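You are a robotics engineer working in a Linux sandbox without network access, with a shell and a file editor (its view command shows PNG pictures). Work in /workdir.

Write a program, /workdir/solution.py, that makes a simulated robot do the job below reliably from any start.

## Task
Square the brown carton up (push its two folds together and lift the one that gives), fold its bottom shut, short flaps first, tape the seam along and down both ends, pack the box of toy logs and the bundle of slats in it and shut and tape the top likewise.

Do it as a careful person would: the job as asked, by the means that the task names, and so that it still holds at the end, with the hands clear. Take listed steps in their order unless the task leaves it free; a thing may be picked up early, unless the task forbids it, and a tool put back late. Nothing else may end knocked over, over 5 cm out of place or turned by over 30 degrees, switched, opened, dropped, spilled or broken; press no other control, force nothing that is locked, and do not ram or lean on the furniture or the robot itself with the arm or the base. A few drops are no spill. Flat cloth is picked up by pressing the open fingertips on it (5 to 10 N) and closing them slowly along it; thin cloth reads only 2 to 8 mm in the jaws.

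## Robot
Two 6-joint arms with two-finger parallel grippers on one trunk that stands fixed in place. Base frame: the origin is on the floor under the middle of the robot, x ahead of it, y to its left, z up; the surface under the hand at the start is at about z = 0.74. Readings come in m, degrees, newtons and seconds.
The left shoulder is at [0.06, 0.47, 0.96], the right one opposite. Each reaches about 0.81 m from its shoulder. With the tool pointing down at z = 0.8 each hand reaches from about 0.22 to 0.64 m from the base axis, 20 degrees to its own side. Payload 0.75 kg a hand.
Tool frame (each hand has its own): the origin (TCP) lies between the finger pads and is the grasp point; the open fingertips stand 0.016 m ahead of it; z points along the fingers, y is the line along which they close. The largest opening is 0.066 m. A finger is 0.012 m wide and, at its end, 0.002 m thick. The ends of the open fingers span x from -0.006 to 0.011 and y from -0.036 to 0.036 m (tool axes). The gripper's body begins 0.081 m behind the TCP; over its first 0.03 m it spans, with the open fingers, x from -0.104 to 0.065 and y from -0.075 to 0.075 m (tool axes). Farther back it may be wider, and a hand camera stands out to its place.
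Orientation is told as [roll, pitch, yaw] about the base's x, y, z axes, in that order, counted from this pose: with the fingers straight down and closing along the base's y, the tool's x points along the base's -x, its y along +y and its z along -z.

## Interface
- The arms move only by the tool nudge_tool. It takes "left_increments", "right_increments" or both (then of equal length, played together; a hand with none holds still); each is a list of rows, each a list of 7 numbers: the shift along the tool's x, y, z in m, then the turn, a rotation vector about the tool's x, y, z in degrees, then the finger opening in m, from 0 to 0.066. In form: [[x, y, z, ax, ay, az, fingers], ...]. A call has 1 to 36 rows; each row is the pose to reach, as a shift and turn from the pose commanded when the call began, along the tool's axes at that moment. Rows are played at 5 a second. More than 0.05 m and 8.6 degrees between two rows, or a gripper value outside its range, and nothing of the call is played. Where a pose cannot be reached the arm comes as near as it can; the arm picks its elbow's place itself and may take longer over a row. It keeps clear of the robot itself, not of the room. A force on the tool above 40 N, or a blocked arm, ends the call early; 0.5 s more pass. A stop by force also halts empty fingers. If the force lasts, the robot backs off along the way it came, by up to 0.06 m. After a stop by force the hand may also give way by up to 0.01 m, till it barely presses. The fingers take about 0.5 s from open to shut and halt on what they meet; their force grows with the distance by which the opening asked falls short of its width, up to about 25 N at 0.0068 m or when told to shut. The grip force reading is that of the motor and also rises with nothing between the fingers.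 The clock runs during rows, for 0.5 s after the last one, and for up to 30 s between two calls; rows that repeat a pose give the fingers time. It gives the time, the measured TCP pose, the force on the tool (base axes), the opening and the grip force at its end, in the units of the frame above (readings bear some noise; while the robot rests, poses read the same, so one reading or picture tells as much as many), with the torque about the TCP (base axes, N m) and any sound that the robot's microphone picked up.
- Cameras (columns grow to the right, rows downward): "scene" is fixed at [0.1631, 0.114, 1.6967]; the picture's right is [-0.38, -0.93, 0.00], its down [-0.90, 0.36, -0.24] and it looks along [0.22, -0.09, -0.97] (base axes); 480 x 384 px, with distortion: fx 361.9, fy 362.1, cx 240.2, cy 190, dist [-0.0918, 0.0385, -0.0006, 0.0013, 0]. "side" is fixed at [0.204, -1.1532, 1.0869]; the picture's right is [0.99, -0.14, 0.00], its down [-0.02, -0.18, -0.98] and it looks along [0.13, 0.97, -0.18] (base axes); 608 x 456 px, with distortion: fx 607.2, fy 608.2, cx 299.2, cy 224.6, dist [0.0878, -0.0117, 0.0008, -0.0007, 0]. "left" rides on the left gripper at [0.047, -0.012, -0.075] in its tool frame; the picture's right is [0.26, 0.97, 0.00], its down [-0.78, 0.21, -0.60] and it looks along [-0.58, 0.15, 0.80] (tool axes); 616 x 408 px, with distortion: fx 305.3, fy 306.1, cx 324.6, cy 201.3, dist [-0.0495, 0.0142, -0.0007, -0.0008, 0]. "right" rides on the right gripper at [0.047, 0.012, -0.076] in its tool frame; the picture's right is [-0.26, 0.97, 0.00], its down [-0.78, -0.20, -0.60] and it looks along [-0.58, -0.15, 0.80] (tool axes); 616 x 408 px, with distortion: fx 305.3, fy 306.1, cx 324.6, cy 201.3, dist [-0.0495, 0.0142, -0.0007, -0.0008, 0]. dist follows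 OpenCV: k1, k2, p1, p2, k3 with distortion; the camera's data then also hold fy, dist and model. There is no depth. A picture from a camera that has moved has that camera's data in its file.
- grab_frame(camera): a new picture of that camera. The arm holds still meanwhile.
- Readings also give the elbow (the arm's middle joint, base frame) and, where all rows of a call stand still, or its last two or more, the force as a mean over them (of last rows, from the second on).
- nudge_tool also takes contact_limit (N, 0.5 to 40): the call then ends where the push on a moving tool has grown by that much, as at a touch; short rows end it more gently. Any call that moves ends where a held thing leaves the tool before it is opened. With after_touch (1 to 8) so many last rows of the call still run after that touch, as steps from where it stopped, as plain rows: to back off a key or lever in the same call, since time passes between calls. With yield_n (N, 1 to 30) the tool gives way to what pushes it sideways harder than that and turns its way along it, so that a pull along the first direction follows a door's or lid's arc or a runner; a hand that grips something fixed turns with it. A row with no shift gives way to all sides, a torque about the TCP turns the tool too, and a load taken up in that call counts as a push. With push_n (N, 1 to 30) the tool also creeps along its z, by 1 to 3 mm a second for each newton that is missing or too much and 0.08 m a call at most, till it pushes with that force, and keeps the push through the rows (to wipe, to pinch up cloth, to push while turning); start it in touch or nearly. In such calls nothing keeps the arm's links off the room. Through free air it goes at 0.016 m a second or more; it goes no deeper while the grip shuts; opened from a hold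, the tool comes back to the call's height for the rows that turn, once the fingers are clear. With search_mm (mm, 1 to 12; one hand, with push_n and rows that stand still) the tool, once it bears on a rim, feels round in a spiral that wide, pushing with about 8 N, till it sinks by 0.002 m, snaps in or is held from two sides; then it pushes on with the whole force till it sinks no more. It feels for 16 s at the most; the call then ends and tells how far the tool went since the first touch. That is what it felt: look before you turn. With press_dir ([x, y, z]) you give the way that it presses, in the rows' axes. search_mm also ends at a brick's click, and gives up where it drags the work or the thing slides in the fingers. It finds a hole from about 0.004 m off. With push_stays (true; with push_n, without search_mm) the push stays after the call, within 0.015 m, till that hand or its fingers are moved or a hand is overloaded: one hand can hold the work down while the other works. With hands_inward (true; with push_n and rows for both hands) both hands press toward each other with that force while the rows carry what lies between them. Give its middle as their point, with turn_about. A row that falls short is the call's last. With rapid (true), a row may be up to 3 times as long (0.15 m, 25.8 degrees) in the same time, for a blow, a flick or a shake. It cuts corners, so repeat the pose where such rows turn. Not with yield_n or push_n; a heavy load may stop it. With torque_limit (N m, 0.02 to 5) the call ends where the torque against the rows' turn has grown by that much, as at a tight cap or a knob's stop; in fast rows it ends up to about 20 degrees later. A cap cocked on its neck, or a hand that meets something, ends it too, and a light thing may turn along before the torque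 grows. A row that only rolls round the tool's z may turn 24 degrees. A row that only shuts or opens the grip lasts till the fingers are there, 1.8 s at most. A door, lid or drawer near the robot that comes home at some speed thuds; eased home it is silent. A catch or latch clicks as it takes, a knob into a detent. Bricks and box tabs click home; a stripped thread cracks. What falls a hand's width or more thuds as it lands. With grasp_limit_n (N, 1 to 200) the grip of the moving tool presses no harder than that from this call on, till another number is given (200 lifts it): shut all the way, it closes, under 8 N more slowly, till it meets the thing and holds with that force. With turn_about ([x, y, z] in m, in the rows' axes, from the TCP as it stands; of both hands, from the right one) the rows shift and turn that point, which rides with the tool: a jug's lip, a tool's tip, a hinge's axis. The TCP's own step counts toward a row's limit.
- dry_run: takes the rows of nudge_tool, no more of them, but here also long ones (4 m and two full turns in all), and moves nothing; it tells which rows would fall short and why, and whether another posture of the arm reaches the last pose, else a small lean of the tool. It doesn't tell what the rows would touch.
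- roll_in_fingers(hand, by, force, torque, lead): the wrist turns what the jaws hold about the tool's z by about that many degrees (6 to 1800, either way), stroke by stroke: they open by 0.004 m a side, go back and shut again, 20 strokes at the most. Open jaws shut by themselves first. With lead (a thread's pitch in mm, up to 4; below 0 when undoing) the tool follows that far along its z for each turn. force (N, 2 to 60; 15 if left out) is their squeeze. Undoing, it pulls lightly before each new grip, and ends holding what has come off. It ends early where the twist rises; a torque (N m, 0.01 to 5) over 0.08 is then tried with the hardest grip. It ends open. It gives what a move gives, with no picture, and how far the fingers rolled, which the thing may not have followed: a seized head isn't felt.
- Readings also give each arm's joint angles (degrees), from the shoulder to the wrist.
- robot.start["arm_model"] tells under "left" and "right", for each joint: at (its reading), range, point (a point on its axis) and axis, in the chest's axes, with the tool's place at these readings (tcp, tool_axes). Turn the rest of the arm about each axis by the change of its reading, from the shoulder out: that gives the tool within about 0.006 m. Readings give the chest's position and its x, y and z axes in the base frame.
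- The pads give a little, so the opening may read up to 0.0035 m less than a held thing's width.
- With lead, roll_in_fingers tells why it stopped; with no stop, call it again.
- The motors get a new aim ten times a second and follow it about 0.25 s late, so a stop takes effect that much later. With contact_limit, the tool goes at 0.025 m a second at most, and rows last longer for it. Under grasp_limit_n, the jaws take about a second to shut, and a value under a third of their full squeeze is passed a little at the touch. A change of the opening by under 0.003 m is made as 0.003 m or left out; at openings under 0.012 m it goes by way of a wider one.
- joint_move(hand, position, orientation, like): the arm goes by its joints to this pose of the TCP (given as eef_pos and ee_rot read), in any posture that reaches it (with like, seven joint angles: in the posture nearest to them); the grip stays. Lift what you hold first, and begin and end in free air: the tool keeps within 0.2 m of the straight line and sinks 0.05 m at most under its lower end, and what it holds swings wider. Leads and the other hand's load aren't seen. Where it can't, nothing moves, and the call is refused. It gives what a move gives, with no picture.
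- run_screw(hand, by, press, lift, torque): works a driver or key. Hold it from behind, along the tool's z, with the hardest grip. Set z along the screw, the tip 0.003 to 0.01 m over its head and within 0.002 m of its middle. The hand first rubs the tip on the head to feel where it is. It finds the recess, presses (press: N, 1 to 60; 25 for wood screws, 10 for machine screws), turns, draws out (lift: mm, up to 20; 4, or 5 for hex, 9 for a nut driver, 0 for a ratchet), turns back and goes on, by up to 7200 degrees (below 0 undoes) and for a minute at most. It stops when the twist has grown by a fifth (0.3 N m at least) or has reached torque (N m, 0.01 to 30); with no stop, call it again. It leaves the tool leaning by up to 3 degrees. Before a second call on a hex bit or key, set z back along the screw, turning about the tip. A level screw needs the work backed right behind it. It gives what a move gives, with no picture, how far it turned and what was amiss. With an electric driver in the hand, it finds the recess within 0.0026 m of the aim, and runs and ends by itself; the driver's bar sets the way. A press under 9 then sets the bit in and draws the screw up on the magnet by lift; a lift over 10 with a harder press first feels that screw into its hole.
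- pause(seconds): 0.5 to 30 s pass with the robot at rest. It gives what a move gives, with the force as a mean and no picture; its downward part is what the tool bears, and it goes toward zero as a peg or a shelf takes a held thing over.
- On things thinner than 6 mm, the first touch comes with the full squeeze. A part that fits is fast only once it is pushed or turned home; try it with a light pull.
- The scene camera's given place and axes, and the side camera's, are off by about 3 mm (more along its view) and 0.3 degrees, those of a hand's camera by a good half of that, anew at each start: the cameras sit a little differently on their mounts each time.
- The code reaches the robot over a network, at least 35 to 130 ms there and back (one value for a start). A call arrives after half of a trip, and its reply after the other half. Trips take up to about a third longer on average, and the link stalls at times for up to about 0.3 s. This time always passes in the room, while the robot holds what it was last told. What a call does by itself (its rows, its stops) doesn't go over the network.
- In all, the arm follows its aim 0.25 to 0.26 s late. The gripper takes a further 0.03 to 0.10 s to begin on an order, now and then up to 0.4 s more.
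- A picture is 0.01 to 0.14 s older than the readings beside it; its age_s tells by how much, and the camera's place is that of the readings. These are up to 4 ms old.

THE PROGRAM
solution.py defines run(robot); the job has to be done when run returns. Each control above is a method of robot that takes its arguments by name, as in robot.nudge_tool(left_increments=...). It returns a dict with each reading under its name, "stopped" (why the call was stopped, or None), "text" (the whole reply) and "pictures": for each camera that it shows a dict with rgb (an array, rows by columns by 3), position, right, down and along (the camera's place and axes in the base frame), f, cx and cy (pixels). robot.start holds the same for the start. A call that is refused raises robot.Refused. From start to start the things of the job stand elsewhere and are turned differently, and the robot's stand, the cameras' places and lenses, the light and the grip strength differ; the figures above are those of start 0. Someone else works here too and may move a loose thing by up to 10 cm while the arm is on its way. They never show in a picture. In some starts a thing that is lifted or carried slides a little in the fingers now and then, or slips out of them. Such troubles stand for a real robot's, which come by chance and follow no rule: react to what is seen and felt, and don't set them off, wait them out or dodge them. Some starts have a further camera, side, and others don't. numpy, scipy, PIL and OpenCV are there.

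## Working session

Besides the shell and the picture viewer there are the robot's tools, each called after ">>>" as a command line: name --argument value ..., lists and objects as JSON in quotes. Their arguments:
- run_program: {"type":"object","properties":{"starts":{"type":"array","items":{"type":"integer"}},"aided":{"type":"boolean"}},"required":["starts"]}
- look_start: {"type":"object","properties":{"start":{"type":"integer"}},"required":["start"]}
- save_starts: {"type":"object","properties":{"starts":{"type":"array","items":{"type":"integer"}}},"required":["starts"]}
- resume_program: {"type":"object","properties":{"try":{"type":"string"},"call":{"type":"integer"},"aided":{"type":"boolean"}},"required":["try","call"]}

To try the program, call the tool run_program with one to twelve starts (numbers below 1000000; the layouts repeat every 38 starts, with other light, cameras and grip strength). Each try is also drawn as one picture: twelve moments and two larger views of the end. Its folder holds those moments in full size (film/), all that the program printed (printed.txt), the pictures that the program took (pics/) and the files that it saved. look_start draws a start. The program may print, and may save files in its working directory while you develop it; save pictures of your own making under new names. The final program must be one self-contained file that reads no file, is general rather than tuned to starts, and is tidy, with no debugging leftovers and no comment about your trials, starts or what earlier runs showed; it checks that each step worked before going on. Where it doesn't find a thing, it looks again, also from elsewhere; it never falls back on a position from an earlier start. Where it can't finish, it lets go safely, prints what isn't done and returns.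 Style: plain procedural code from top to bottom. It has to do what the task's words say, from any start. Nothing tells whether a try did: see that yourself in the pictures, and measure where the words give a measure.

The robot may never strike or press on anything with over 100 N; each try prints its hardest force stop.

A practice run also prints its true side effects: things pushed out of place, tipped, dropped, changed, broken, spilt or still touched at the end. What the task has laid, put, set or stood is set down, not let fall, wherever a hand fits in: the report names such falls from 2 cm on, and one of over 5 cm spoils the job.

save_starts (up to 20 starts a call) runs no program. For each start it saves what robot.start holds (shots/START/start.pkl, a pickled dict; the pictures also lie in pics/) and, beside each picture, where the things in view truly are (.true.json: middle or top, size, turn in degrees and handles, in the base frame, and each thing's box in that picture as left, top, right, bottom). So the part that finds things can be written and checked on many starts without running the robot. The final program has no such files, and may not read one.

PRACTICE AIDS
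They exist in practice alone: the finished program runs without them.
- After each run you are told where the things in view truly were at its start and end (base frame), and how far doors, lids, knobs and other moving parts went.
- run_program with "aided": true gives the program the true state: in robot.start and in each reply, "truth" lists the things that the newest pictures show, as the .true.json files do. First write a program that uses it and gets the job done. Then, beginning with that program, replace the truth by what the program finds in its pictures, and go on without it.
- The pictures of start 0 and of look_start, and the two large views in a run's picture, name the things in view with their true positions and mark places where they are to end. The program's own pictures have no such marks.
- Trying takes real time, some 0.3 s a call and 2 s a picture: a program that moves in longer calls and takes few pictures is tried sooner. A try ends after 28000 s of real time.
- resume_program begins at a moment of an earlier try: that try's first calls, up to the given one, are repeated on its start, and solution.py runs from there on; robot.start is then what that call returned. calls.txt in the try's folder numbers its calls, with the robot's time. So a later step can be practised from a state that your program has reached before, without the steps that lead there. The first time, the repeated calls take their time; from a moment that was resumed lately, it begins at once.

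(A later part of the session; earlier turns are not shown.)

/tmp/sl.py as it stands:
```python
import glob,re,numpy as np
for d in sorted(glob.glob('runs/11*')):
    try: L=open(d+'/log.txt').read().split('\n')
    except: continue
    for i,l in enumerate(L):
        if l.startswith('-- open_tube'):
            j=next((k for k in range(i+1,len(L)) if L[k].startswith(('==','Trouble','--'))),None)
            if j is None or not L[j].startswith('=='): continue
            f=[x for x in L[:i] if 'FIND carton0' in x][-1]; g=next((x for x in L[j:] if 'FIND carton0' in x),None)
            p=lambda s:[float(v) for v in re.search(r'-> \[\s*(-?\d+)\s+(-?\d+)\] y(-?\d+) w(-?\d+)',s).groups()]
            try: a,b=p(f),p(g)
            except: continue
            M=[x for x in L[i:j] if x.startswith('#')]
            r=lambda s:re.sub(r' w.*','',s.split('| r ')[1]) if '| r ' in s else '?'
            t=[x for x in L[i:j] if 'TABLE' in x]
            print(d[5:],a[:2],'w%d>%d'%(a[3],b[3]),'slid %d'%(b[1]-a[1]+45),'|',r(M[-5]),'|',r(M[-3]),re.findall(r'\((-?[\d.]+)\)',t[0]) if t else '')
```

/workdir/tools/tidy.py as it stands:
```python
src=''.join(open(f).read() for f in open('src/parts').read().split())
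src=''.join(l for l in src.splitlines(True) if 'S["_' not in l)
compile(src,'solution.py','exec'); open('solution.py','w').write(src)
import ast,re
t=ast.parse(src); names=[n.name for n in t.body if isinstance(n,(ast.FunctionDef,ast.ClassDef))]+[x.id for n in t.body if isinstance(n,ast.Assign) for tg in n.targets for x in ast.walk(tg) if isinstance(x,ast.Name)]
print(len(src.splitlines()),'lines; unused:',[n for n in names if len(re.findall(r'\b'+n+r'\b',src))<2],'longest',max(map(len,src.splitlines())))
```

```bash
cd /workdir && python3 /tmp/sl.py | grep ^116; for d in runs/116_*; do echo $d $(grep -c Trouble $d/log.txt) $(tail -1 $d/log.txt | cut -c1-100); grep Trouble $d/log.txt; grep -A2 TABLE $d/log.txt | cut -c1-150; done
```

```text
116_start12 [444.0, -69.0] w2>84 slid 0 | [419 -227 900] e[2 -1 3] a0.4 F[-8 -6 20] | [443 -131 863] e[8 -11 12] a0.9 F[-11 -14 24] ['3.4', '1.7']
116_start19 [441.0, -77.0] w1>83 slid 3 | [452 -241 896] e[1 -6 3] a0.5 F[-8 -8 18] | [454 -145 858] e[10 -16  8] a1.4 F[-11 -16 22] ['-2.4', '-1.7']
116_start31 [420.0, -85.0] w1>80 slid 32 | [402 -246 896] e[0 -2 3] a0.7 F[-6 -8 19] | [416 -149 845] e[2 -13 -6] a1.7 F[-10 -11 12] ['1.3', '-1.0']
116_start5 [415.0, -74.0] w2>81 slid 40 | [417 -235 898] e[1 -2 3] a0.3 F[-7 -7 17] | [419 -139 844] e[4 -14 -7] a1.7 F[-9 -10 12] ['2.0', '0.7']
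116_start69 [467.0, -49.0] w1>81 slid 39 | [440 -209 896] e[0 -2 3] a0.7 F[-9 -8 19] | [461 -114 843] e[3 -14 -8] a1.9 F[-11 -12 12] ['1.4', '-0.7']
116_start9 [423.0, -37.0] w1>84 slid 2 | [397 -194 899] e[1 0 3] a0.4 F[-7 -8 18] | [422 -99 861] e[7 -11 10] a0.8 F[-9 -16 22] ['1.3', '1.3']
runs/116_start12 0 DONE
  TABLE {'left': np.float64(3.4), 'right': np.float64(1.7)}
#51 t74 | l [466 50 761] e[2 3 2] a0.3 F[-12 13  5] w56.0 | r [401 -320 764] e[0 0 0] a0.2 F[-7 -2 2] w54.6
#52 t75 | l [467 42 761] e[3 1 1] a0.3 F[16 -2 -5] w56.0 | r [403 -314 765] e[1 0 1] a0.3 F[3 -7 -1] w54.6
runs/116_start19 0 DONE
  TABLE {'left': np.float64(-2.4), 'right': np.float64(-1.7)}
#53 t78 | l [436 41 755] e[2 1 2] a0.2 F[-10 10  6] w54.0 | r [456 -332 758] e[-1 -1 -2] a0.3 F[-4 -1 -1] w55.7
#54 t79 | l [437 34 755] e[3 0 1] a0.3 F[7 0 -6] w54.0 | r [457 -326 759] e[0 0 -2] a0.3 F[4 -6 0] w55.7
runs/116_start31 0 DONE
  TABLE {'left': np.float64(1.3), 'right': np.float64(-1.0)}
#66 t102 | l [433 31 759] e[0 0 2] a0.2 F[-9 9 3] w54.0 | r [389 -339 759] e[-2 0 -2] a0.4 F[-6 -3 3] w54.0
#67 t103 | l [434 26 759] e[1 1 2] a0.3 F[13 -3 -4] w54.0 | r [390 -333 761] e[-2 0 0] a0.3 F[1 -8 -3] w54.0
runs/116_start5 0 DONE
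  TABLE {'left': np.float64(2.0), 'right': np.float64(0.7)}
#38 t54 | l [415 43 761] e[0 0 3] a0.4 F[-8 8 2] w54.1 | r [416 -328 762] e[0 0 -1] a0.4 F[-2 -2 0] w55.9
#39 t55 | l [415 38 760] e[1 0 2] a0.3 F[2 6 -3] w54.1 | r [415 -325 762] e[-1 -2 -1] a0.5 F[5 -8 -1] w55.9
runs/116_start69 0 DONE
  TABLE {'left': np.float64(1.4), 'right': np.float64(-0.7)}
#51 t76 | l [488 67 759] e[1 1 2] a0.3 F[-11 10  5] w54.0 | r [425 -301 762] e[1 0 0] a0.3 F[-8 -3 1] w56.0
#52 t77 | l [487 61 760] e[2 1 2] a0.3 F[15 -1 -4] w54.0 | r [426 -295 762] e[1 0 0] a0.2 F[5 -5 -2] w56.0
runs/116_start9 0 DONE
  TABLE {'left': np.float64(1.3), 'right': np.float64(1.3)}
#51 t78 | l [445 79 759] e[2 1 2] a0.4 F[-10  9  3] w55.9 | r [380 -288 764] e[0 0 0] a0.2 F[-6 -3 2] w56.0
#52 t79 | l [445 74 759] e[2 2 2] a0.2 F[13 1 -2] w55.9 | r [381 -283 763] e[0 0 -1] a0.3 F[5 -7 -4] w56.1
```

```bash
cd /workdir && python3 tools/tidy.py && cp solution.py solution_117.py && for f in core see find job; do cp src/$f.py src/${f}_r1.py; done
```

```text
1514 lines; unused: ['run'] longest 142
```

>>> run_program --starts '[80,81,82,83,84,85,86,87,88,89,107,112]'

```text
start 80: the program ran to its end; ended at 1215 s after 777 calls; force stops 0; side effects: none; picture: runs/117_start80/film.png
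truly, at the start (base frame, m): box of toy logs middle [0.419, 0.133, 0.761], turned -147.0 degrees; brown carton inside top [0.427, -0.067, 0.813], turned -105.0 degrees; bundle of slats middle [0.667, 0.146, 0.755], turned 178.0 degrees; packing scale tare button middle [0.285, 0.741, 0.899], slid to -0.0 (shut 0.0, open 0.002); packing scale middle [0.23, 0.827, 0.889], turned 0.0 degrees; brown carton back bottom flap middle [0.35, -0.191, 0.751], turned to 0.0 degrees (shut 90.0, open 0.0); brown carton back wall middle [0.429, -0.212, 0.751], turned to 178.0 degrees (shut 90.0, open 0.0); brown carton right bottom flap middle [0.345, -0.226, 0.744], turned to -0.0 degrees (shut 90.0, open 0.0); brown carton right wall middle [0.42, -0.247, 0.744], turned to 2.0 degrees (shut 90.0, open 0.0); brown carton back top flap middle [0.507, -0.234, 0.751], turned to 0.0 degrees (shut 90.0, open 0.0); brown carton front bottom flap middle [0.387, -0.056, 0.742], turned to 0.0 degrees (shut 90.0, open 0.0); brown carton left bottom flap middle [0.4, -0.023, 0.748], turned to 0.0 degrees (shut 90.0, open 0.0); brown carton left wall middle [0.474, -0.043, 0.748], turned to 2.0 degrees (shut 90.0, open 0.0); brown carton front top flap middle [0.544, -0.099, 0.742], turned to 0.0 degrees (shut 90.0, open 0.0); red tape gun middle [0.462, -0.408, 0.769], turned -1.0 degrees; brown carton left top flap middle [0.549, -0.064, 0.748], turned to 0.0 degrees (shut 90.0, open 0.0)
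truly, at the end (base frame, m): brown carton middle [0.414, -0.09, 0.787], turned -49.0 degrees; box of toy logs middle [0.373, -0.152, 0.768], turned -50.0 degrees; brown carton inside top [0.359, -0.137, 0.748], turned -49.0 degrees; bundle of slats middle [0.37, -0.15, 0.804], turned 130.0 degrees; brown carton back top flap middle [0.335, -0.164, 0.833], turned to 89.9 degrees (shut 90.0, open 0.0); brown carton right top flap middle [0.406, -0.193, 0.829], turned to 89.8 degrees (shut 90.0, open 0.0); brown carton left top flap middle [0.315, -0.084, 0.829], turned to 89.8 degrees (shut 90.0, open 0.0); brown carton front top flap middle [0.387, -0.113, 0.833], turned to 90.2 degrees (shut 90.0, open 0.0); brown carton back wall middle [0.308, -0.187, 0.787], turned to 92.0 degrees (shut 90.0, open 0.0); brown carton left wall middle [0.291, -0.057, 0.787], turned to 88.0 degrees (shut 90.0, open 0.0); brown carton right wall middle [0.43, -0.22, 0.787], turned to 88.0 degrees (shut 90.0, open 0.0)
truly, parts that move: packing scale tare button slides from 0 (shut) to 2 (open) mm: -0 at the start, -0 to -0 on the way, -0 at the end; brown carton back bottom flap turns from 90 (shut) to 0 (open) degrees: 0 at the start, 0 to 90.3 on the way, 90 at the end; brown carton back wall turns from 90 (shut) to 0 (open) degrees: 178 at the start, 45 to 178 on the way, 92 at the end; brown carton right bottom flap turns from 90 (shut) to 0 (open) degrees: -0 at the start, -0 to 117.1 on the way, 89.7 at the end; brown carton right wall turns from 90 (shut) to 0 (open) degrees: 2 at the start, 2 to 135 on the way, 88 at the end; brown carton back top flap turns from 90 (shut) to 0 (open) degrees: 0 at the start, -40.3 to 90.4 on the way, 89.9 at the end; brown carton front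 bottom flap turns from 90 (shut) to 0 (open) degrees: 0 at the start, 0 to 90.4 on the way, 90 at the end; brown carton left bottom flap turns from 90 (shut) to 0 (open) degrees: 0 at the start, 0 to 122.4 on the way, 89.7 at the end
Trouble: stopped in row 5 (right hand): the held thing left the tool; the commanded pose is now the measured one
Trouble: the tape gun isn't to be seen as it should be
Trouble: the tape gun isn't to be seen as it should be
Trouble: the tape gun isn't to be seen as it should be
Trouble: the tape gun isn't to be seen as it should be
Trouble: the tape gun isn't to be seen as it should be
Trouble: the tape gun isn't to be seen as it should be
Trouble: the tape gun isn't to be seen as it should be
Trouble: the tape gun isn't to be seen as it should be
Trouble: the tape gun isn't to be seen as it should be
Trouble: the tape gun isn't to be seen as it should be
Trouble: the tape gun isn't to be seen as it should be
Trouble: the tape gun isn't to be seen as it should be
Not done: putting the tape gun back

start 81: the program ran to its end; ended at 773 s after 418 calls; force stops 0; side effects: none; picture: runs/117_start81/film.png
truly, at the start (base frame, m): brown carton middle [0.414, -0.074, 0.742], turned -90.0 degrees; box of toy logs middle [0.32, 0.132, 0.761], turned 108.0 degrees; brown carton inside top [0.375, -0.074, 0.813], turned -90.0 degrees; bundle of slats middle [0.465, 0.156, 0.755], turned -12.0 degrees; brown carton back wall middle [0.415, -0.214, 0.751], turned to 178.0 degrees (shut 90.0, open 0.0); brown carton back bottom flap middle [0.334, -0.214, 0.751], turned to 0.0 degrees (shut 90.0, open 0.0); brown carton front bottom flap middle [0.333, -0.074, 0.742], turned to 0.0 degrees (shut 90.0, open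 0.0); brown carton left wall middle [0.414, -0.039, 0.748], turned to 2.0 degrees (shut 90.0, open 0.0); brown carton back top flap middle [0.497, -0.213, 0.751], turned to 0.0 degrees (shut 90.0, open 0.0); brown carton left bottom flap middle [0.337, -0.039, 0.748], turned to 0.0 degrees (shut 90.0, open 0.0); brown carton front top flap middle [0.496, -0.073, 0.742], turned to 0.0 degrees (shut 90.0, open 0.0); brown carton left top flap middle [0.491, -0.038, 0.748], turned to 0.0 degrees (shut 90.0, open 0.0); carton leaflet middle [0.705, -0.124, 0.873], turned -94.0 degrees; red tape gun middle [0.442, -0.448, 0.769], turned 11.0 degrees
truly, at the end (base frame, m): brown carton middle [0.408, -0.109, 0.787], turned -45.0 degrees; box of toy logs middle [0.365, -0.17, 0.768], turned 135.0 degrees; brown carton inside top [0.357, -0.16, 0.748], turned -45.0 degrees; bundle of slats middle [0.364, -0.17, 0.804], turned -45.0 degrees; brown carton right top flap middle [0.407, -0.207, 0.829], turned to 89.9 degrees (shut 90.0, open 0.0); red tape gun middle [0.433, -0.44, 0.769], turned 12.0 degrees; brown carton right wall middle [0.431, -0.233, 0.787], turned to 92.3 degrees (shut 90.0, open 0.0); brown carton back top flap middle [0.328, -0.181, 0.833], turned to 89.9 degrees (shut 90.0, open 0.0); brown carton front top flap middle [0.383, -0.134, 0.833], turned to 90.2 degrees (shut 90.0, open 0.0); brown carton back wall middle [0.303, -0.207, 0.787], turned to 87.7 degrees (shut 90.0, open 0.0)
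truly, parts that move: brown carton back wall turns from 90 (shut) to 0 (open) degrees: 178 at the start, 45 to 178 on the way, 87.7 at the end; brown carton back bottom flap turns from 90 (shut) to 0 (open) degrees: 0 at the start, 0 to 90.3 on the way, 90 at the end; brown carton front bottom flap turns from 90 (shut) to 0 (open) degrees: 0 at the start, 0 to 90.4 on the way, 90 at the end; brown carton left wall turns from 90 (shut) to 0 (open) degrees: 2 at the start, 2 to 135.1 on the way, 92.3 at the end; brown carton back top flap turns from 90 (shut) to 0 (open) degrees: 0 at the start, -39.6 to 90.4 on the way, 89.9 at the end; brown carton left bottom flap turns from 90 (shut) to 0 (open) degrees: 0 at the start, 0 to 125.6 on the way, 89.7 at the end; brown carton front top flap turns from 90 (shut) to 0 (open) degrees: 0 at the start, -37.6 to 90.3 on the way, 90.2 at the end; brown carton left top flap turns from 90 (shut) to 0 (open) degrees: 0 at the start, 0 to 96.7 on the way, 89.9 at the end
The carton is packed, shut and taped.

start 82: the program ran to its end; ended at 750 s after 412 calls; force stops 0; side effects: none; picture: runs/117_start82/film.png
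truly, at the start (base frame, m): brown carton middle [0.366, -0.028, 0.742], turned -83.0 degrees; box of toy logs middle [0.338, 0.179, 0.761], turned -152.0 degrees; brown carton inside top [0.327, -0.033, 0.813], turned -83.0 degrees; bundle of slats middle [0.58, 0.22, 0.755], turned -156.0 degrees; brown carton back bottom flap middle [0.303, -0.177, 0.751], turned to 0.0 degrees (shut 90.0, open 0.0); brown carton front bottom flap middle [0.286, -0.038, 0.742], turned to 0.0 degrees (shut 90.0, open 0.0); brown carton left bottom flap middle [0.285, -0.003, 0.748], turned to 0.0 degrees (shut 90.0, open 0.0); brown carton back wall middle [0.384, -0.167, 0.751], turned to 178.0 degrees (shut 90.0, open 0.0); brown carton right bottom flap middle [0.312, -0.211, 0.744], turned to -0.0 degrees (shut 90.0, open 0.0); brown carton left wall middle [0.362, 0.007, 0.748], turned to 2.0 degrees (shut 90.0, open 0.0); brown carton left top flap middle [0.439, 0.017, 0.748], turned to 0.0 degrees (shut 90.0, open 0.0); brown carton right wall middle [0.388, -0.202, 0.744], turned to 2.0 degrees (shut 90.0, open 0.0); brown carton back top flap middle [0.465, -0.156, 0.751], turned to 0.0 degrees (shut 90.0, open 0.0); brown carton front top flap middle [0.447, -0.018, 0.742], turned to 0.0 degrees (shut 90.0, open 0.0); brown carton right top flap middle [0.465, -0.192, 0.744], turned to -0.0 degrees (shut 90.0, open 0.0); carton leaflet middle [0.616, -0.067, 0.873], turned -92.0 degrees
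truly, at the end (base frame, m): brown carton middle [0.411, -0.102, 0.787], turned -44.0 degrees; box of toy logs middle [0.374, -0.168, 0.768], turned -45.0 degrees; brown carton inside top [0.361, -0.154, 0.748], turned -44.0 degrees; bundle of slats middle [0.375, -0.169, 0.804], turned 136.0 degrees; brown carton right top flap middle [0.411, -0.202, 0.829], turned to 89.9 degrees (shut 90.0, open 0.0); red tape gun middle [0.458, -0.399, 0.769], turned 0.0 degrees; brown carton right wall middle [0.436, -0.227, 0.787], turned to 91.3 degrees (shut 90.0, open 0.0); brown carton back top flap middle [0.333, -0.178, 0.833], turned to 90.0 degrees (shut 90.0, open 0.0); brown carton front top flap middle [0.386, -0.128, 0.833], turned to 90.2 degrees (shut 90.0, open 0.0); brown carton back wall middle [0.309, -0.204, 0.787], turned to 88.7 degrees (shut 90.0, open 0.0)
truly, parts that move: brown carton back bottom flap turns from 90 (shut) to 0 (open) degrees: 0 at the start, 0 to 90.3 on the way, 90 at the end; brown carton front bottom flap turns from 90 (shut) to 0 (open) degrees: 0 at the start, 0 to 90.4 on the way, 90 at the end; brown carton left bottom flap turns from 90 (shut) to 0 (open) degrees: 0 at the start, 0 to 125.2 on the way, 89.7 at the end; brown carton back wall turns from 90 (shut) to 0 (open) degrees: 178 at the start, 45 to 178 on the way, 88.7 at the end; brown carton right bottom flap turns from 90 (shut) to 0 (open) degrees: -0 at the start, -0 to 114.6 on the way, 89.7 at the end; brown carton left wall turns from 90 (shut) to 0 (open) degrees: 2 at the start, 2 to 135 on the way, 91.3 at the end; brown carton left top flap turns from 90 (shut) to 0 (open) degrees: 0 at the start, 0 to 96.7 on the way, 89.9 at the end; brown carton right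 wall turns from 90 (shut) to 0 (open) degrees: 2 at the start, 2 to 135 on the way, 91.3 at the end
The carton is packed, shut and taped.

start 83: the program ran to its end; ended at 813 s after 469 calls; force stops 0; side effects: none; picture: runs/117_start83/film.png
truly, at the start (base frame, m): box of toy logs middle [0.344, 0.132, 0.761], turned 112.0 degrees; brown carton inside top [0.414, -0.101, 0.813], turned -101.0 degrees; bundle of slats middle [0.537, 0.119, 0.755], turned -79.0 degrees; brown carton back bottom flap middle [0.346, -0.231, 0.751], turned to 0.0 degrees (shut 90.0, open 0.0); brown carton back wall middle [0.426, -0.246, 0.751], turned to 178.0 degrees (shut 90.0, open 0.0); brown carton front bottom flap middle [0.373, -0.093, 0.742], turned to 0.0 degrees (shut 90.0, open 0.0); brown carton right bottom flap middle [0.343, -0.266, 0.744], turned to -0.0 degrees (shut 90.0, open 0.0); brown carton left bottom flap middle [0.383, -0.06, 0.748], turned to 0.0 degrees (shut 90.0, open 0.0); brown carton right wall middle [0.419, -0.281, 0.744], turned to 2.0 degrees (shut 90.0, open 0.0); brown carton left wall middle [0.459, -0.074, 0.748], turned to 2.0 degrees (shut 90.0, open 0.0); brown carton back top flap middle [0.506, -0.262, 0.751], turned to 0.0 degrees (shut 90.0, open 0.0); brown carton front top flap middle [0.532, -0.124, 0.742], turned to 0.0 degrees (shut 90.0, open 0.0); brown carton right top flap middle [0.495, -0.295, 0.744], turned to -0.0 degrees (shut 90.0, open 0.0); brown carton left top flap middle [0.535, -0.089, 0.748], turned to 0.0 degrees (shut 90.0, open 0.0); red tape gun middle [0.506, -0.455, 0.769], turned 3.0 degrees; carton leaflet middle [0.744, -0.088, 0.873], turned -89.0 degrees
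truly, at the end (base frame, m): brown carton middle [0.406, -0.105, 0.787], turned -43.0 degrees; box of toy logs middle [0.367, -0.168, 0.768], turned 137.0 degrees; brown carton inside top [0.357, -0.158, 0.748], turned -43.0 degrees; bundle of slats middle [0.365, -0.168, 0.804], turned -43.0 degrees; brown carton right top flap middle [0.408, -0.203, 0.829], turned to 89.9 degrees (shut 90.0, open 0.0); red tape gun middle [0.489, -0.433, 0.769], turned 11.0 degrees; brown carton right wall middle [0.433, -0.229, 0.787], turned to 92.2 degrees (shut 90.0, open 0.0); brown carton back top flap middle [0.328, -0.18, 0.833], turned to 90.0 degrees (shut 90.0, open 0.0); brown carton front top flap middle [0.382, -0.131, 0.833], turned to 90.2 degrees (shut 90.0, open 0.0); brown carton back wall middle [0.304, -0.206, 0.787], turned to 87.8 degrees (shut 90.0, open 0.0); brown carton right bottom flap middle [0.408, -0.203, 0.745], turned to 89.7 degrees (shut 90.0, open 0.0)
truly, parts that move: brown carton back bottom flap turns from 90 (shut) to 0 (open) degrees: 0 at the start, 0 to 90.3 on the way, 90 at the end; brown carton back wall turns from 90 (shut) to 0 (open) degrees: 178 at the start, 45 to 178 on the way, 87.8 at the end; brown carton front bottom flap turns from 90 (shut) to 0 (open) degrees: 0 at the start, 0 to 90.4 on the way, 90 at the end; brown carton right bottom flap turns from 90 (shut) to 0 (open) degrees: -0 at the start, -0 to 119.4 on the way, 89.7 at the end; brown carton left bottom flap turns from 90 (shut) to 0 (open) degrees: 0 at the start, 0 to 125.5 on the way, 89.7 at the end; brown carton right wall turns from 90 (shut) to 0 (open) degrees: 2 at the start, 2 to 135.1 on the way, 92.2 at the end; brown carton left wall turns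 from 90 (shut) to 0 (open) degrees: 2 at the start, 2 to 135.1 on the way, 92.2 at the end; brown carton back top flap turns from 90 (shut) to 0 (open) degrees: 0 at the start, -40.2 to 90.4 on the way, 90 at the end
The carton is packed, shut and taped.

start 84: the program ran to its end; ended at 776 s after 406 calls; force stops 0; side effects: none; picture: runs/117_start84/film.png
truly, at the start (base frame, m): brown carton middle [0.39, -0.014, 0.742], turned -91.0 degrees; box of toy logs middle [0.619, 0.177, 0.761], turned 1.0 degrees; brown carton inside top [0.351, -0.013, 0.813], turned -91.0 degrees; bundle of slats middle [0.558, -0.003, 0.755], turned -79.0 degrees; brown carton back bottom flap middle [0.306, -0.152, 0.751], turned to 0.0 degrees (shut 90.0, open 0.0); brown carton back wall middle [0.387, -0.154, 0.751], turned to 178.0 degrees (shut 90.0, open 0.0); brown carton back top flap middle [0.468, -0.156, 0.751], turned to 0.0 degrees (shut 90.0, open 0.0); brown carton front bottom flap middle [0.309, -0.012, 0.742], turned to 0.0 degrees (shut 90.0, open 0.0); brown carton left wall middle [0.391, 0.021, 0.748], turned to 2.0 degrees (shut 90.0, open 0.0); brown carton left bottom flap middle [0.314, 0.023, 0.748], turned to 0.0 degrees (shut 90.0, open 0.0); brown carton left top flap middle [0.469, 0.019, 0.748], turned to 0.0 degrees (shut 90.0, open 0.0); brown carton front top flap middle [0.472, -0.016, 0.742], turned to 0.0 degrees (shut 90.0, open 0.0); red tape gun middle [0.456, -0.415, 0.769], turned 0.0 degrees
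truly, at the end (base frame, m): brown carton middle [0.399, -0.105, 0.787], turned -42.0 degrees; box of toy logs middle [0.36, -0.168, 0.768], turned -41.0 degrees; brown carton inside top [0.351, -0.158, 0.748], turned -42.0 degrees; bundle of slats middle [0.363, -0.171, 0.804], turned -41.0 degrees; brown carton right top flap middle [0.403, -0.203, 0.829], turned to 89.9 degrees (shut 90.0, open 0.0); red tape gun middle [0.458, -0.403, 0.769], turned 1.0 degrees; brown carton right wall middle [0.428, -0.228, 0.787], turned to 92.3 degrees (shut 90.0, open 0.0); brown carton back top flap middle [0.323, -0.182, 0.833], turned to 90.0 degrees (shut 90.0, open 0.0); brown carton front top flap middle [0.375, -0.132, 0.833], turned to 90.2 degrees (shut 90.0, open 0.0); brown carton back wall middle [0.299, -0.208, 0.787], turned to 87.7 degrees (shut 90.0, open 0.0)
truly, parts that move: brown carton back bottom flap turns from 90 (shut) to 0 (open) degrees: 0 at the start, 0 to 90.3 on the way, 90 at the end; brown carton back wall turns from 90 (shut) to 0 (open) degrees: 178 at the start, 45 to 178 on the way, 87.7 at the end; brown carton back top flap turns from 90 (shut) to 0 (open) degrees: 0 at the start, -40 to 90.4 on the way, 90 at the end; brown carton front bottom flap turns from 90 (shut) to 0 (open) degrees: 0 at the start, 0 to 90.4 on the way, 90 at the end; brown carton left wall turns from 90 (shut) to 0 (open) degrees: 2 at the start, 2 to 135.1 on the way, 92.3 at the end; brown carton left bottom flap turns from 90 (shut) to 0 (open) degrees: 0 at the start, 0 to 125.5 on the way, 89.7 at the end; brown carton left top flap turns from 90 (shut) to 0 (open) degrees: 0 at the start, 0 to 96.7 on the way, 89.9 at the end; brown carton front top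 flap turns from 90 (shut) to 0 (open) degrees: 0 at the start, -37.1 to 90.3 on the way, 90.2 at the end
The carton is packed, shut and taped.

start 85: the program ran to its end; ended at 755 s after 416 calls; force stops 0; side effects: none; picture: runs/117_start85/film.png
truly, at the start (base frame, m): brown carton middle [0.47, -0.034, 0.742], turned -83.0 degrees; box of toy logs middle [0.404, 0.237, 0.761], turned 0.0 degrees; brown carton inside top [0.431, -0.039, 0.813], turned -83.0 degrees; bundle of slats middle [0.434, 0.17, 0.755], turned 3.0 degrees; brown carton back bottom flap middle [0.406, -0.183, 0.751], turned to 0.0 degrees (shut 90.0, open 0.0); brown carton right bottom flap middle [0.415, -0.217, 0.744], turned to -0.0 degrees (shut 90.0, open 0.0); brown carton front bottom flap middle [0.389, -0.044, 0.742], turned to 0.0 degrees (shut 90.0, open 0.0); brown carton left bottom flap middle [0.389, -0.009, 0.748], turned to 0.0 degrees (shut 90.0, open 0.0); brown carton back wall middle [0.487, -0.173, 0.751], turned to 178.0 degrees (shut 90.0, open 0.0); brown carton left wall middle [0.466, 0.001, 0.748], turned to 2.0 degrees (shut 90.0, open 0.0); red tape gun middle [0.435, -0.359, 0.769], turned -8.0 degrees; brown carton back top flap middle [0.568, -0.163, 0.751], turned to 0.0 degrees (shut 90.0, open 0.0); brown carton right top flap middle [0.568, -0.198, 0.744], turned to -0.0 degrees (shut 90.0, open 0.0); brown carton front top flap middle [0.551, -0.024, 0.742], turned to 0.0 degrees (shut 90.0, open 0.0); brown carton left top flap middle [0.542, 0.01, 0.748], turned to 0.0 degrees (shut 90.0, open 0.0); carton leaflet middle [0.715, -0.038, 0.873], turned -84.0 degrees
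truly, at the end (base frame, m): brown carton middle [0.408, -0.102, 0.787], turned -43.0 degrees; box of toy logs middle [0.372, -0.166, 0.768], turned -42.0 degrees; brown carton inside top [0.359, -0.154, 0.748], turned -43.0 degrees; bundle of slats middle [0.371, -0.163, 0.804], turned -42.0 degrees; brown carton right top flap middle [0.411, -0.201, 0.829], turned to 89.9 degrees (shut 90.0, open 0.0); red tape gun middle [0.453, -0.348, 0.769], turned -7.0 degrees; brown carton right wall middle [0.437, -0.226, 0.787], turned to 90.9 degrees (shut 90.0, open 0.0); brown carton back top flap middle [0.333, -0.179, 0.833], turned to 89.9 degrees (shut 90.0, open 0.0); brown carton front top flap middle [0.384, -0.128, 0.833], turned to 90.2 degrees (shut 90.0, open 0.0); brown carton back wall middle [0.309, -0.205, 0.787], turned to 89.1 degrees (shut 90.0, open 0.0); brown carton right bottom flap middle [0.411, -0.201, 0.745], turned to 89.7 degrees (shut 90.0, open 0.0)
truly, parts that move: brown carton back bottom flap turns from 90 (shut) to 0 (open) degrees: 0 at the start, 0 to 90.3 on the way, 90 at the end; brown carton right bottom flap turns from 90 (shut) to 0 (open) degrees: -0 at the start, -0 to 121.1 on the way, 89.7 at the end; brown carton front bottom flap turns from 90 (shut) to 0 (open) degrees: 0 at the start, 0 to 90.4 on the way, 90 at the end; brown carton left bottom flap turns from 90 (shut) to 0 (open) degrees: 0 at the start, 0 to 125.4 on the way, 89.7 at the end; brown carton back wall turns from 90 (shut) to 0 (open) degrees: 178 at the start, 45 to 178 on the way, 89.1 at the end; brown carton left wall turns from 90 (shut) to 0 (open) degrees: 2 at the start, 2 to 135.1 on the way, 90.9 at the end; brown carton back top flap turns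 from 90 (shut) to 0 (open) degrees: 0 at the start, -40.6 to 90.4 on the way, 89.9 at the end; brown carton right top flap turns from 90 (shut) to 0 (open) degrees: -0 at the start, -0 to 96.6 on the way, 89.9 at the end
The carton is packed, shut and taped.

start 86: the program ran to its end; ended at 390 s after 366 calls; force stops 0; side effects: none; picture: runs/117_start86/film.png
truly, at the start (base frame, m): brown carton middle [0.487, -0.06, 0.742], turned -90.0 degrees; box of toy logs middle [0.408, 0.164, 0.761], turned -151.0 degrees; brown carton inside top [0.447, -0.06, 0.813], turned -90.0 degrees; bundle of slats middle [0.603, 0.158, 0.755], turned 6.0 degrees; brown carton back bottom flap middle [0.406, -0.2, 0.751], turned to 0.0 degrees (shut 90.0, open 0.0); brown carton front bottom flap middle [0.406, -0.06, 0.742], turned to 0.0 degrees (shut 90.0, open 0.0); brown carton left bottom flap middle [0.41, -0.025, 0.748], turned to 0.0 degrees (shut 90.0, open 0.0); brown carton back wall middle [0.487, -0.2, 0.751], turned to 178.0 degrees (shut 90.0, open 0.0); brown carton left wall middle [0.487, -0.025, 0.748], turned to 2.0 degrees (shut 90.0, open 0.0); brown carton back top flap middle [0.568, -0.2, 0.751], turned to 0.0 degrees (shut 90.0, open 0.0); brown carton front top flap middle [0.568, -0.06, 0.742], turned to 0.0 degrees (shut 90.0, open 0.0); brown carton left top flap middle [0.564, -0.025, 0.748], turned to 0.0 degrees (shut 90.0, open 0.0); red tape gun middle [0.506, -0.415, 0.769], turned 0.0 degrees
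truly, at the end (base frame, m): brown carton middle [0.356, -0.099, 0.742], turned -42.0 degrees; box of toy logs middle [0.408, 0.164, 0.761], turned -151.0 degrees; brown carton inside top [0.33, -0.128, 0.813], turned -42.0 degrees; bundle of slats middle [0.603, 0.158, 0.755], turned 6.0 degrees; brown carton back bottom flap middle [0.356, -0.208, 0.865], turned to 0.1 degrees (shut 90.0, open 0.0); brown carton back wall middle [0.411, -0.148, 0.865], turned to 121.5 degrees (shut 90.0, open 0.0); brown carton left wall middle [0.304, -0.052, 0.804], turned to 58.5 degrees (shut 90.0, open 0.0); brown carton right bottom flap middle [0.411, -0.252, 0.802], turned to 0.0 degrees (shut 90.0, open 0.0); brown carton back top flap middle [0.465, -0.087, 0.865], turned to 0.1 degrees (shut 90.0, open 0.0); brown carton right wall middle [0.463, -0.194, 0.802], turned to 58.5 degrees (shut 90.0, open 0.0); brown carton left bottom flap middle [0.252, -0.109, 0.804], turned to 0.0 degrees (shut 90.0, open 0.0); brown carton left top flap middle [0.356, 0.006, 0.804], turned to 0.0 degrees (shut 90.0, open 0.0); brown carton right top flap middle [0.514, -0.137, 0.802], turned to 0.0 degrees (shut 90.0, open 0.0); red tape gun middle [0.506, -0.415, 0.769], turned 0.0 degrees; brown carton front bottom flap middle [0.302, -0.159, 0.742], turned to 0.4 degrees (shut 90.0, open 0.0); brown carton front top flap middle [0.411, -0.038, 0.743], turned to 1.3 degrees (shut 90.0, open 0.0)
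truly, parts that move: brown carton back bottom flap turns from 90 (shut) to 0 (open) degrees: 0 at the start, 0 to 0.1 on the way, 0.1 at the end; brown carton front bottom flap turns from 90 (shut) to 0 (open) degrees: 0 at the start, 0 to 0.4 on the way, 0.4 at the end; brown carton left bottom flap turns from 90 (shut) to 0 (open) degrees: 0 at the start, 0 to 0 on the way, 0 at the end; brown carton back wall turns from 90 (shut) to 0 (open) degrees: 178 at the start, 45 to 178 on the way, 121.5 at the end; brown carton left wall turns from 90 (shut) to 0 (open) degrees: 2 at the start, 2 to 135 on the way, 58.5 at the end; brown carton back top flap turns from 90 (shut) to 0 (open) degrees: 0 at the start, 0 to 0.1 on the way, 0.1 at the end; brown carton front top flap turns from 90 (shut) to 0 (open) degrees: 0 at the start, 0 to 1.3 on the way, 1.3 at the end; brown carton left top flap turns from 90 (shut) to 0 (open) degrees: 0 at the start, 0 to 0 on the way, 0 at the end
Trouble: the left arm falls short
Trouble: the left arm falls short
Trouble: the left arm falls short
Trouble while letting go: the left arm falls short
Trouble while letting go: the left arm falls short
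Trouble while letting go: the left arm falls short
Trouble: the left arm falls short
Trouble while letting go: the left arm falls short
Trouble while letting go: the left arm falls short
Trouble while letting go: the left arm falls short
Trouble: the left arm falls short
Trouble: the left arm falls short
Trouble while letting go: the left arm falls short
Trouble while letting go: the left arm falls short
Trouble while letting go: the left arm falls short
Trouble: the left arm falls short
Trouble while letting go: the left arm falls short
Trouble: the left arm falls short
Trouble while letting go: the left arm falls short
Trouble while letting go: the left arm falls short
Trouble while letting go: the left arm falls short
Trouble: the left arm falls short
Not done: squaring the carton up, shutting and taping its bottom, putting the tape gun down, turning the carton over, spreading its top flaps, packing the toy logs, packing the slats, shutting and taping its top, putting the tape gun back

start 87: the program ran to its end; ended at 736 s after 426 calls; force stops 0; side effects: none; picture: runs/117_start87/film.png
truly, at the start (base frame, m): box of toy logs middle [0.345, 0.126, 0.761], turned 167.0 degrees; brown carton inside top [0.336, -0.083, 0.813], turned -95.0 degrees; bundle of slats middle [0.512, 0.115, 0.755], turned -60.0 degrees; packing scale tare button middle [0.285, 0.741, 0.899], slid to -0.0 (shut 0.0, open 0.002); packing scale middle [0.23, 0.827, 0.889], turned 0.0 degrees; brown carton front bottom flap middle [0.294, -0.08, 0.742], turned to 0.0 degrees (shut 90.0, open 0.0); brown carton left bottom flap middle [0.301, -0.045, 0.748], turned to 0.0 degrees (shut 90.0, open 0.0); brown carton back bottom flap middle [0.283,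 -0.219, 0.751], turned to 0.0 degrees (shut 90.0, open 0.0); brown carton left wall middle [0.378, -0.051, 0.748], turned to 2.0 degrees (shut 90.0, open 0.0); brown carton back wall middle [0.364, -0.226, 0.751], turned to 178.0 degrees (shut 90.0, open 0.0); brown carton right bottom flap middle [0.284, -0.254, 0.744], turned to -0.0 degrees (shut 90.0, open 0.0); brown carton right wall middle [0.361, -0.261, 0.744], turned to 2.0 degrees (shut 90.0, open 0.0); brown carton front top flap middle [0.456, -0.093, 0.742], turned to 0.0 degrees (shut 90.0, open 0.0); brown carton left top flap middle [0.455, -0.058, 0.748], turned to 0.0 degrees (shut 90.0, open 0.0); brown carton back top flap middle [0.445, -0.232, 0.751], turned to 0.0 degrees (shut 90.0, open 0.0); brown carton right top flap middle [0.438, -0.267, 0.744], turned to -0.0 degrees (shut 90.0, open 0.0)
truly, at the end (base frame, m): brown carton middle [0.406, -0.108, 0.787], turned -44.0 degrees; box of toy logs middle [0.366, -0.17, 0.768], turned 136.0 degrees; brown carton inside top [0.357, -0.16, 0.748], turned -44.0 degrees; bundle of slats middle [0.365, -0.17, 0.804], turned -44.0 degrees; brown carton right top flap middle [0.408, -0.206, 0.829], turned to 89.8 degrees (shut 90.0, open 0.0); red tape gun middle [0.453, -0.449, 0.769], turned -6.0 degrees; brown carton right wall middle [0.432, -0.232, 0.787], turned to 92.0 degrees (shut 90.0, open 0.0); brown carton back top flap middle [0.328, -0.182, 0.833], turned to 89.9 degrees (shut 90.0, open 0.0); brown carton front top flap middle [0.382, -0.133, 0.833], turned to 90.2 degrees (shut 90.0, open 0.0); brown carton back wall middle [0.304, -0.208, 0.787], turned to 88.0 degrees (shut 90.0, open 0.0)
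truly, parts that move: packing scale tare button slides from 0 (shut) to 2 (open) mm: -0 at the start, -0 to -0 on the way, -0 at the end; brown carton front bottom flap turns from 90 (shut) to 0 (open) degrees: 0 at the start, 0 to 90.4 on the way, 90 at the end; brown carton left bottom flap turns from 90 (shut) to 0 (open) degrees: 0 at the start, 0 to 124.8 on the way, 89.7 at the end; brown carton back bottom flap turns from 90 (shut) to 0 (open) degrees: 0 at the start, 0 to 90.3 on the way, 90 at the end; brown carton left wall turns from 90 (shut) to 0 (open) degrees: 2 at the start, 2 to 135.1 on the way, 92 at the end; brown carton back wall turns from 90 (shut) to 0 (open) degrees: 178 at the start, 45 to 178 on the way, 88 at the end; brown carton right bottom flap turns from 90 (shut) to 0 (open) degrees: -0 at the start, -0 to 116.2 on the way, 89.7 at the end; brown carton right wall turns from 90 (shut) to 0 (open) degrees: 2 at the start, 2 to 135.1 on the way, 92 at the end
The carton is packed, shut and taped.

start 88: the program ran to its end; ended at 788 s after 418 calls; force stops 0; side effects: none; picture: runs/117_start88/film.png
truly, at the start (base frame, m): brown carton middle [0.437, -0.06, 0.742], turned -90.0 degrees; box of toy logs middle [0.308, 0.143, 0.761], turned 113.0 degrees; brown carton inside top [0.397, -0.06, 0.813], turned -90.0 degrees; bundle of slats middle [0.601, 0.161, 0.755], turned -162.0 degrees; brown carton back bottom flap middle [0.356, -0.2, 0.751], turned to 0.0 degrees (shut 90.0, open 0.0); brown carton front bottom flap middle [0.356, -0.06, 0.742], turned to 0.0 degrees (shut 90.0, open 0.0); brown carton left bottom flap middle [0.36, -0.025, 0.748], turned to 0.0 degrees (shut 90.0, open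 0.0); brown carton back wall middle [0.437, -0.2, 0.751], turned to 178.0 degrees (shut 90.0, open 0.0); brown carton right bottom flap middle [0.36, -0.235, 0.744], turned to -0.0 degrees (shut 90.0, open 0.0); brown carton left wall middle [0.437, -0.025, 0.748], turned to 2.0 degrees (shut 90.0, open 0.0); brown carton back top flap middle [0.518, -0.2, 0.751], turned to 0.0 degrees (shut 90.0, open 0.0); brown carton front top flap middle [0.518, -0.06, 0.742], turned to 0.0 degrees (shut 90.0, open 0.0); brown carton left top flap middle [0.514, -0.025, 0.748], turned to 0.0 degrees (shut 90.0, open 0.0); red tape gun middle [0.456, -0.415, 0.769], turned 0.0 degrees; carton leaflet middle [0.741, -0.13, 0.873], turned -90.0 degrees
truly, at the end (base frame, m): brown carton middle [0.408, -0.099, 0.787], turned -42.0 degrees; box of toy logs middle [0.366, -0.161, 0.768], turned 137.0 degrees; brown carton inside top [0.36, -0.152, 0.748], turned -42.0 degrees; bundle of slats middle [0.367, -0.16, 0.804], turned 138.0 degrees; brown carton right top flap middle [0.411, -0.197, 0.829], turned to 89.9 degrees (shut 90.0, open 0.0); red tape gun middle [0.46, -0.423, 0.769], turned -3.0 degrees; brown carton right wall middle [0.436, -0.222, 0.787], turned to 92.3 degrees (shut 90.0, open 0.0); brown carton back top flap middle [0.331, -0.175, 0.833], turned to 89.9 degrees (shut 90.0, open 0.0); brown carton front top flap middle [0.384, -0.125, 0.833], turned to 90.2 degrees (shut 90.0, open 0.0); brown carton back wall middle [0.307, -0.201, 0.787], turned to 87.7 degrees (shut 90.0, open 0.0); brown carton right bottom flap middle [0.411, -0.197, 0.745], turned to 89.7 degrees (shut 90.0, open 0.0)
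truly, parts that move: brown carton back bottom flap turns from 90 (shut) to 0 (open) degrees: 0 at the start, 0 to 90.3 on the way, 90 at the end; brown carton front bottom flap turns from 90 (shut) to 0 (open) degrees: 0 at the start, 0 to 90.4 on the way, 90 at the end; brown carton left bottom flap turns from 90 (shut) to 0 (open) degrees: 0 at the start, 0 to 125.7 on the way, 89.7 at the end; brown carton back wall turns from 90 (shut) to 0 (open) degrees: 178 at the start, 45 to 178 on the way, 87.7 at the end; brown carton right bottom flap turns from 90 (shut) to 0 (open) degrees: -0 at the start, -0 to 120.9 on the way, 89.7 at the end; brown carton left wall turns from 90 (shut) to 0 (open) degrees: 2 at the start, 2 to 135.1 on the way, 92.3 at the end; brown carton back top flap turns from 90 (shut) to 0 (open) degrees: 0 at the start, -41 to 90.4 on the way, 89.9 at the end; brown carton front top flap turns from 90 (shut) to 0 (open) degrees: 0 at the start, -38.3 to 90.3 on the way, 90.2 at the end
Trouble: stopped in row 9 (right hand): the held thing left the tool; the commanded pose is now the measured one
The carton is packed, shut and taped.

start 89: the program ran to its end; ended at 745 s after 404 calls; force stops 0; side effects: none; picture: runs/117_start89/film.png
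truly, at the start (base frame, m): brown carton middle [0.422, -0.073, 0.742], turned -79.0 degrees; box of toy logs middle [0.394, 0.123, 0.761], turned -18.0 degrees; brown carton inside top [0.383, -0.081, 0.813], turned -79.0 degrees; bundle of slats middle [0.588, 0.141, 0.755], turned -156.0 degrees; brown carton front bottom flap middle [0.342, -0.089, 0.742], turned to 0.0 degrees (shut 90.0, open 0.0); brown carton left bottom flap middle [0.339, -0.054, 0.748], turned to 0.0 degrees (shut 90.0, open 0.0); brown carton back bottom flap middle [0.37, -0.226, 0.751], turned to 0.0 degrees (shut 90.0, open 0.0); brown carton left wall middle [0.415, -0.039, 0.748], turned to 2.0 degrees (shut 90.0, open 0.0); brown carton back wall middle [0.449, -0.21, 0.751], turned to 178.0 degrees (shut 90.0, open 0.0); brown carton left top flap middle [0.491, -0.024, 0.748], turned to 0.0 degrees (shut 90.0, open 0.0); brown carton front top flap middle [0.502, -0.057, 0.742], turned to 0.0 degrees (shut 90.0, open 0.0); brown carton back top flap middle [0.529, -0.195, 0.751], turned to 0.0 degrees (shut 90.0, open 0.0); red tape gun middle [0.522, -0.423, 0.769], turned -2.0 degrees
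truly, at the end (base frame, m): brown carton middle [0.411, -0.102, 0.787], turned -47.0 degrees; box of toy logs middle [0.368, -0.163, 0.768], turned -47.0 degrees; brown carton inside top [0.359, -0.151, 0.748], turned -47.0 degrees; bundle of slats middle [0.37, -0.164, 0.804], turned 133.0 degrees; brown carton right top flap middle [0.407, -0.202, 0.829], turned to 89.9 degrees (shut 90.0, open 0.0); red tape gun middle [0.522, -0.424, 0.769], turned -5.0 degrees; brown carton right wall middle [0.431, -0.229, 0.787], turned to 90.6 degrees (shut 90.0, open 0.0); brown carton back top flap middle [0.331, -0.175, 0.833], turned to 89.9 degrees (shut 90.0, open 0.0); brown carton front top flap middle [0.385, -0.126, 0.833], turned to 90.2 degrees (shut 90.0, open 0.0); brown carton back wall middle [0.305, -0.199, 0.787], turned to 89.4 degrees (shut 90.0, open 0.0)
truly, parts that move: brown carton front bottom flap turns from 90 (shut) to 0 (open) degrees: 0 at the start, 0 to 90.4 on the way, 90 at the end; brown carton left bottom flap turns from 90 (shut) to 0 (open) degrees: 0 at the start, 0 to 125.4 on the way, 89.7 at the end; brown carton back bottom flap turns from 90 (shut) to 0 (open) degrees: 0 at the start, 0 to 90.3 on the way, 90 at the end; brown carton left wall turns from 90 (shut) to 0 (open) degrees: 2 at the start, 2 to 135.1 on the way, 90.6 at the end; brown carton back wall turns from 90 (shut) to 0 (open) degrees: 178 at the start, 45 to 178 on the way, 89.4 at the end; brown carton left top flap turns from 90 (shut) to 0 (open) degrees: 0 at the start, -0.1 to 96.7 on the way, 89.9 at the end; brown carton front top flap turns from 90 (shut) to 0 (open) degrees: 0 at the start, -39.4 to 90.3 on the way, 90.2 at the end; brown carton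 back top flap turns from 90 (shut) to 0 (open) degrees: 0 at the start, -38.9 to 90.4 on the way, 89.9 at the end
The carton is packed, shut and taped.

start 107: the program ran to its end; ended at 755 s after 422 calls; force stops 0; side effects: none; picture: runs/117_start107/film.png
truly, at the start (base frame, m): brown carton middle [0.437, -0.06, 0.742], turned -90.0 degrees; box of toy logs middle [0.367, 0.13, 0.761], turned 0.0 degrees; brown carton inside top [0.397, -0.06, 0.813], turned -90.0 degrees; bundle of slats middle [0.522, 0.156, 0.755], turned 6.0 degrees; brown carton left bottom flap middle [0.36, -0.025, 0.748], turned to 0.0 degrees (shut 90.0, open 0.0); brown carton left wall middle [0.437, -0.025, 0.748], turned to 2.0 degrees (shut 90.0, open 0.0); brown carton back bottom flap middle [0.356, -0.2, 0.751], turned to 0.0 degrees (shut 90.0, open 0.0); brown carton front bottom flap middle [0.356, -0.06, 0.742], turned to 0.0 degrees (shut 90.0, open 0.0); brown carton left top flap middle [0.514, -0.025, 0.748], turned to 0.0 degrees (shut 90.0, open 0.0); brown carton right bottom flap middle [0.36, -0.235, 0.744], turned to -0.0 degrees (shut 90.0, open 0.0); brown carton back wall middle [0.437, -0.2, 0.751], turned to 178.0 degrees (shut 90.0, open 0.0); brown carton front top flap middle [0.518, -0.06, 0.742], turned to 0.0 degrees (shut 90.0, open 0.0); brown carton right wall middle [0.437, -0.235, 0.744], turned to 2.0 degrees (shut 90.0, open 0.0); brown carton back top flap middle [0.518, -0.2, 0.751], turned to 0.0 degrees (shut 90.0, open 0.0)
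truly, at the end (base frame, m): brown carton middle [0.405, -0.105, 0.787], turned -44.0 degrees; box of toy logs middle [0.366, -0.168, 0.768], turned -45.0 degrees; brown carton inside top [0.355, -0.156, 0.748], turned -44.0 degrees; bundle of slats middle [0.364, -0.17, 0.804], turned -44.0 degrees; brown carton right top flap middle [0.405, -0.203, 0.829], turned to 89.9 degrees (shut 90.0, open 0.0); red tape gun middle [0.447, -0.415, 0.769], turned -4.0 degrees; brown carton right wall middle [0.43, -0.229, 0.787], turned to 92.0 degrees (shut 90.0, open 0.0); brown carton back top flap middle [0.326, -0.178, 0.833], turned to 89.9 degrees (shut 90.0, open 0.0); brown carton front top flap middle [0.38, -0.13, 0.833], turned to 90.2 degrees (shut 90.0, open 0.0); brown carton back wall middle [0.301, -0.204, 0.787], turned to 88.0 degrees (shut 90.0, open 0.0)
truly, parts that move: brown carton left bottom flap turns from 90 (shut) to 0 (open) degrees: 0 at the start, 0 to 125.6 on the way, 89.7 at the end; brown carton left wall turns from 90 (shut) to 0 (open) degrees: 2 at the start, 2 to 135 on the way, 92 at the end; brown carton back bottom flap turns from 90 (shut) to 0 (open) degrees: 0 at the start, 0 to 90.3 on the way, 90 at the end; brown carton front bottom flap turns from 90 (shut) to 0 (open) degrees: 0 at the start, 0 to 90.4 on the way, 90 at the end; brown carton left top flap turns from 90 (shut) to 0 (open) degrees: 0 at the start, 0 to 96.7 on the way, 89.9 at the end; brown carton right bottom flap turns from 90 (shut) to 0 (open) degrees: -0 at the start, -0 to 115.4 on the way, 89.7 at the end; brown carton back wall turns from 90 (shut) to 0 (open) degrees: 178 at the start, 45 to 178 on the way, 88 at the end; brown carton front top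 flap turns from 90 (shut) to 0 (open) degrees: 0 at the start, -36.9 to 90.3 on the way, 90.2 at the end
The carton is packed, shut and taped.

start 112: the program ran to its end; ended at 739 s after 413 calls; force stops 0; side effects: none; picture: runs/117_start112/film.png
truly, at the start (base frame, m): brown carton middle [0.437, 0.04, 0.742], turned -90.0 degrees; box of toy logs middle [0.388, 0.241, 0.761], turned -43.0 degrees; brown carton inside top [0.397, 0.04, 0.813], turned -90.0 degrees; bundle of slats middle [0.554, 0.267, 0.755], turned -27.0 degrees; brown carton back bottom flap middle [0.356, -0.1, 0.751], turned to 0.0 degrees (shut 90.0, open 0.0); brown carton front bottom flap middle [0.356, 0.04, 0.742], turned to 0.0 degrees (shut 90.0, open 0.0); brown carton back wall middle [0.437, -0.1, 0.751], turned to 178.0 degrees (shut 90.0, open 0.0); brown carton left bottom flap middle [0.36, 0.075, 0.748], turned to 0.0 degrees (shut 90.0, open 0.0); brown carton left wall middle [0.437, 0.075, 0.748], turned to 2.0 degrees (shut 90.0, open 0.0); brown carton back top flap middle [0.518, -0.1, 0.751], turned to 0.0 degrees (shut 90.0, open 0.0); brown carton front top flap middle [0.518, 0.04, 0.742], turned to 0.0 degrees (shut 90.0, open 0.0); brown carton left top flap middle [0.514, 0.075, 0.748], turned to 0.0 degrees (shut 90.0, open 0.0); red tape gun middle [0.456, -0.315, 0.769], turned 0.0 degrees; carton leaflet middle [0.741, -0.03, 0.873], turned -90.0 degrees
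truly, at the end (base frame, m): brown carton middle [0.41, -0.073, 0.787], turned -47.0 degrees; box of toy logs middle [0.37, -0.138, 0.768], turned -48.0 degrees; brown carton inside top [0.357, -0.122, 0.748], turned -47.0 degrees; bundle of slats middle [0.37, -0.136, 0.804], turned -47.0 degrees; brown carton right top flap middle [0.406, -0.175, 0.829], turned to 89.9 degrees (shut 90.0, open 0.0); red tape gun middle [0.467, -0.313, 0.769], turned 0.0 degrees; brown carton right wall middle [0.43, -0.201, 0.787], turned to 89.5 degrees (shut 90.0, open 0.0); brown carton back top flap middle [0.331, -0.147, 0.833], turned to 89.9 degrees (shut 90.0, open 0.0); brown carton front top flap middle [0.384, -0.097, 0.833], turned to 90.2 degrees (shut 90.0, open 0.0)
truly, parts that move: brown carton back bottom flap turns from 90 (shut) to 0 (open) degrees: 0 at the start, 0 to 90.3 on the way, 90 at the end; brown carton front bottom flap turns from 90 (shut) to 0 (open) degrees: 0 at the start, 0 to 90.4 on the way, 90 at the end; brown carton back wall turns from 90 (shut) to 0 (open) degrees: 178 at the start, 45 to 178 on the way, 90.5 at the end; brown carton left bottom flap turns from 90 (shut) to 0 (open) degrees: 0 at the start, 0 to 121.1 on the way, 89.7 at the end; brown carton left wall turns from 90 (shut) to 0 (open) degrees: 2 at the start, 2 to 135 on the way, 89.5 at the end; brown carton back top flap turns from 90 (shut) to 0 (open) degrees: 0 at the start, -38.3 to 90.4 on the way, 89.9 at the end; brown carton front top flap turns from 90 (shut) to 0 (open) degrees: 0 at the start, -37.3 to 90.3 on the way, 90.2 at the end; brown carton left top flap turns from 90 (shut) to 0 (open) degrees: 0 at the start, 0 to 96.6 on the way, 89.9 at the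 end
The carton is packed, shut and taped.
```

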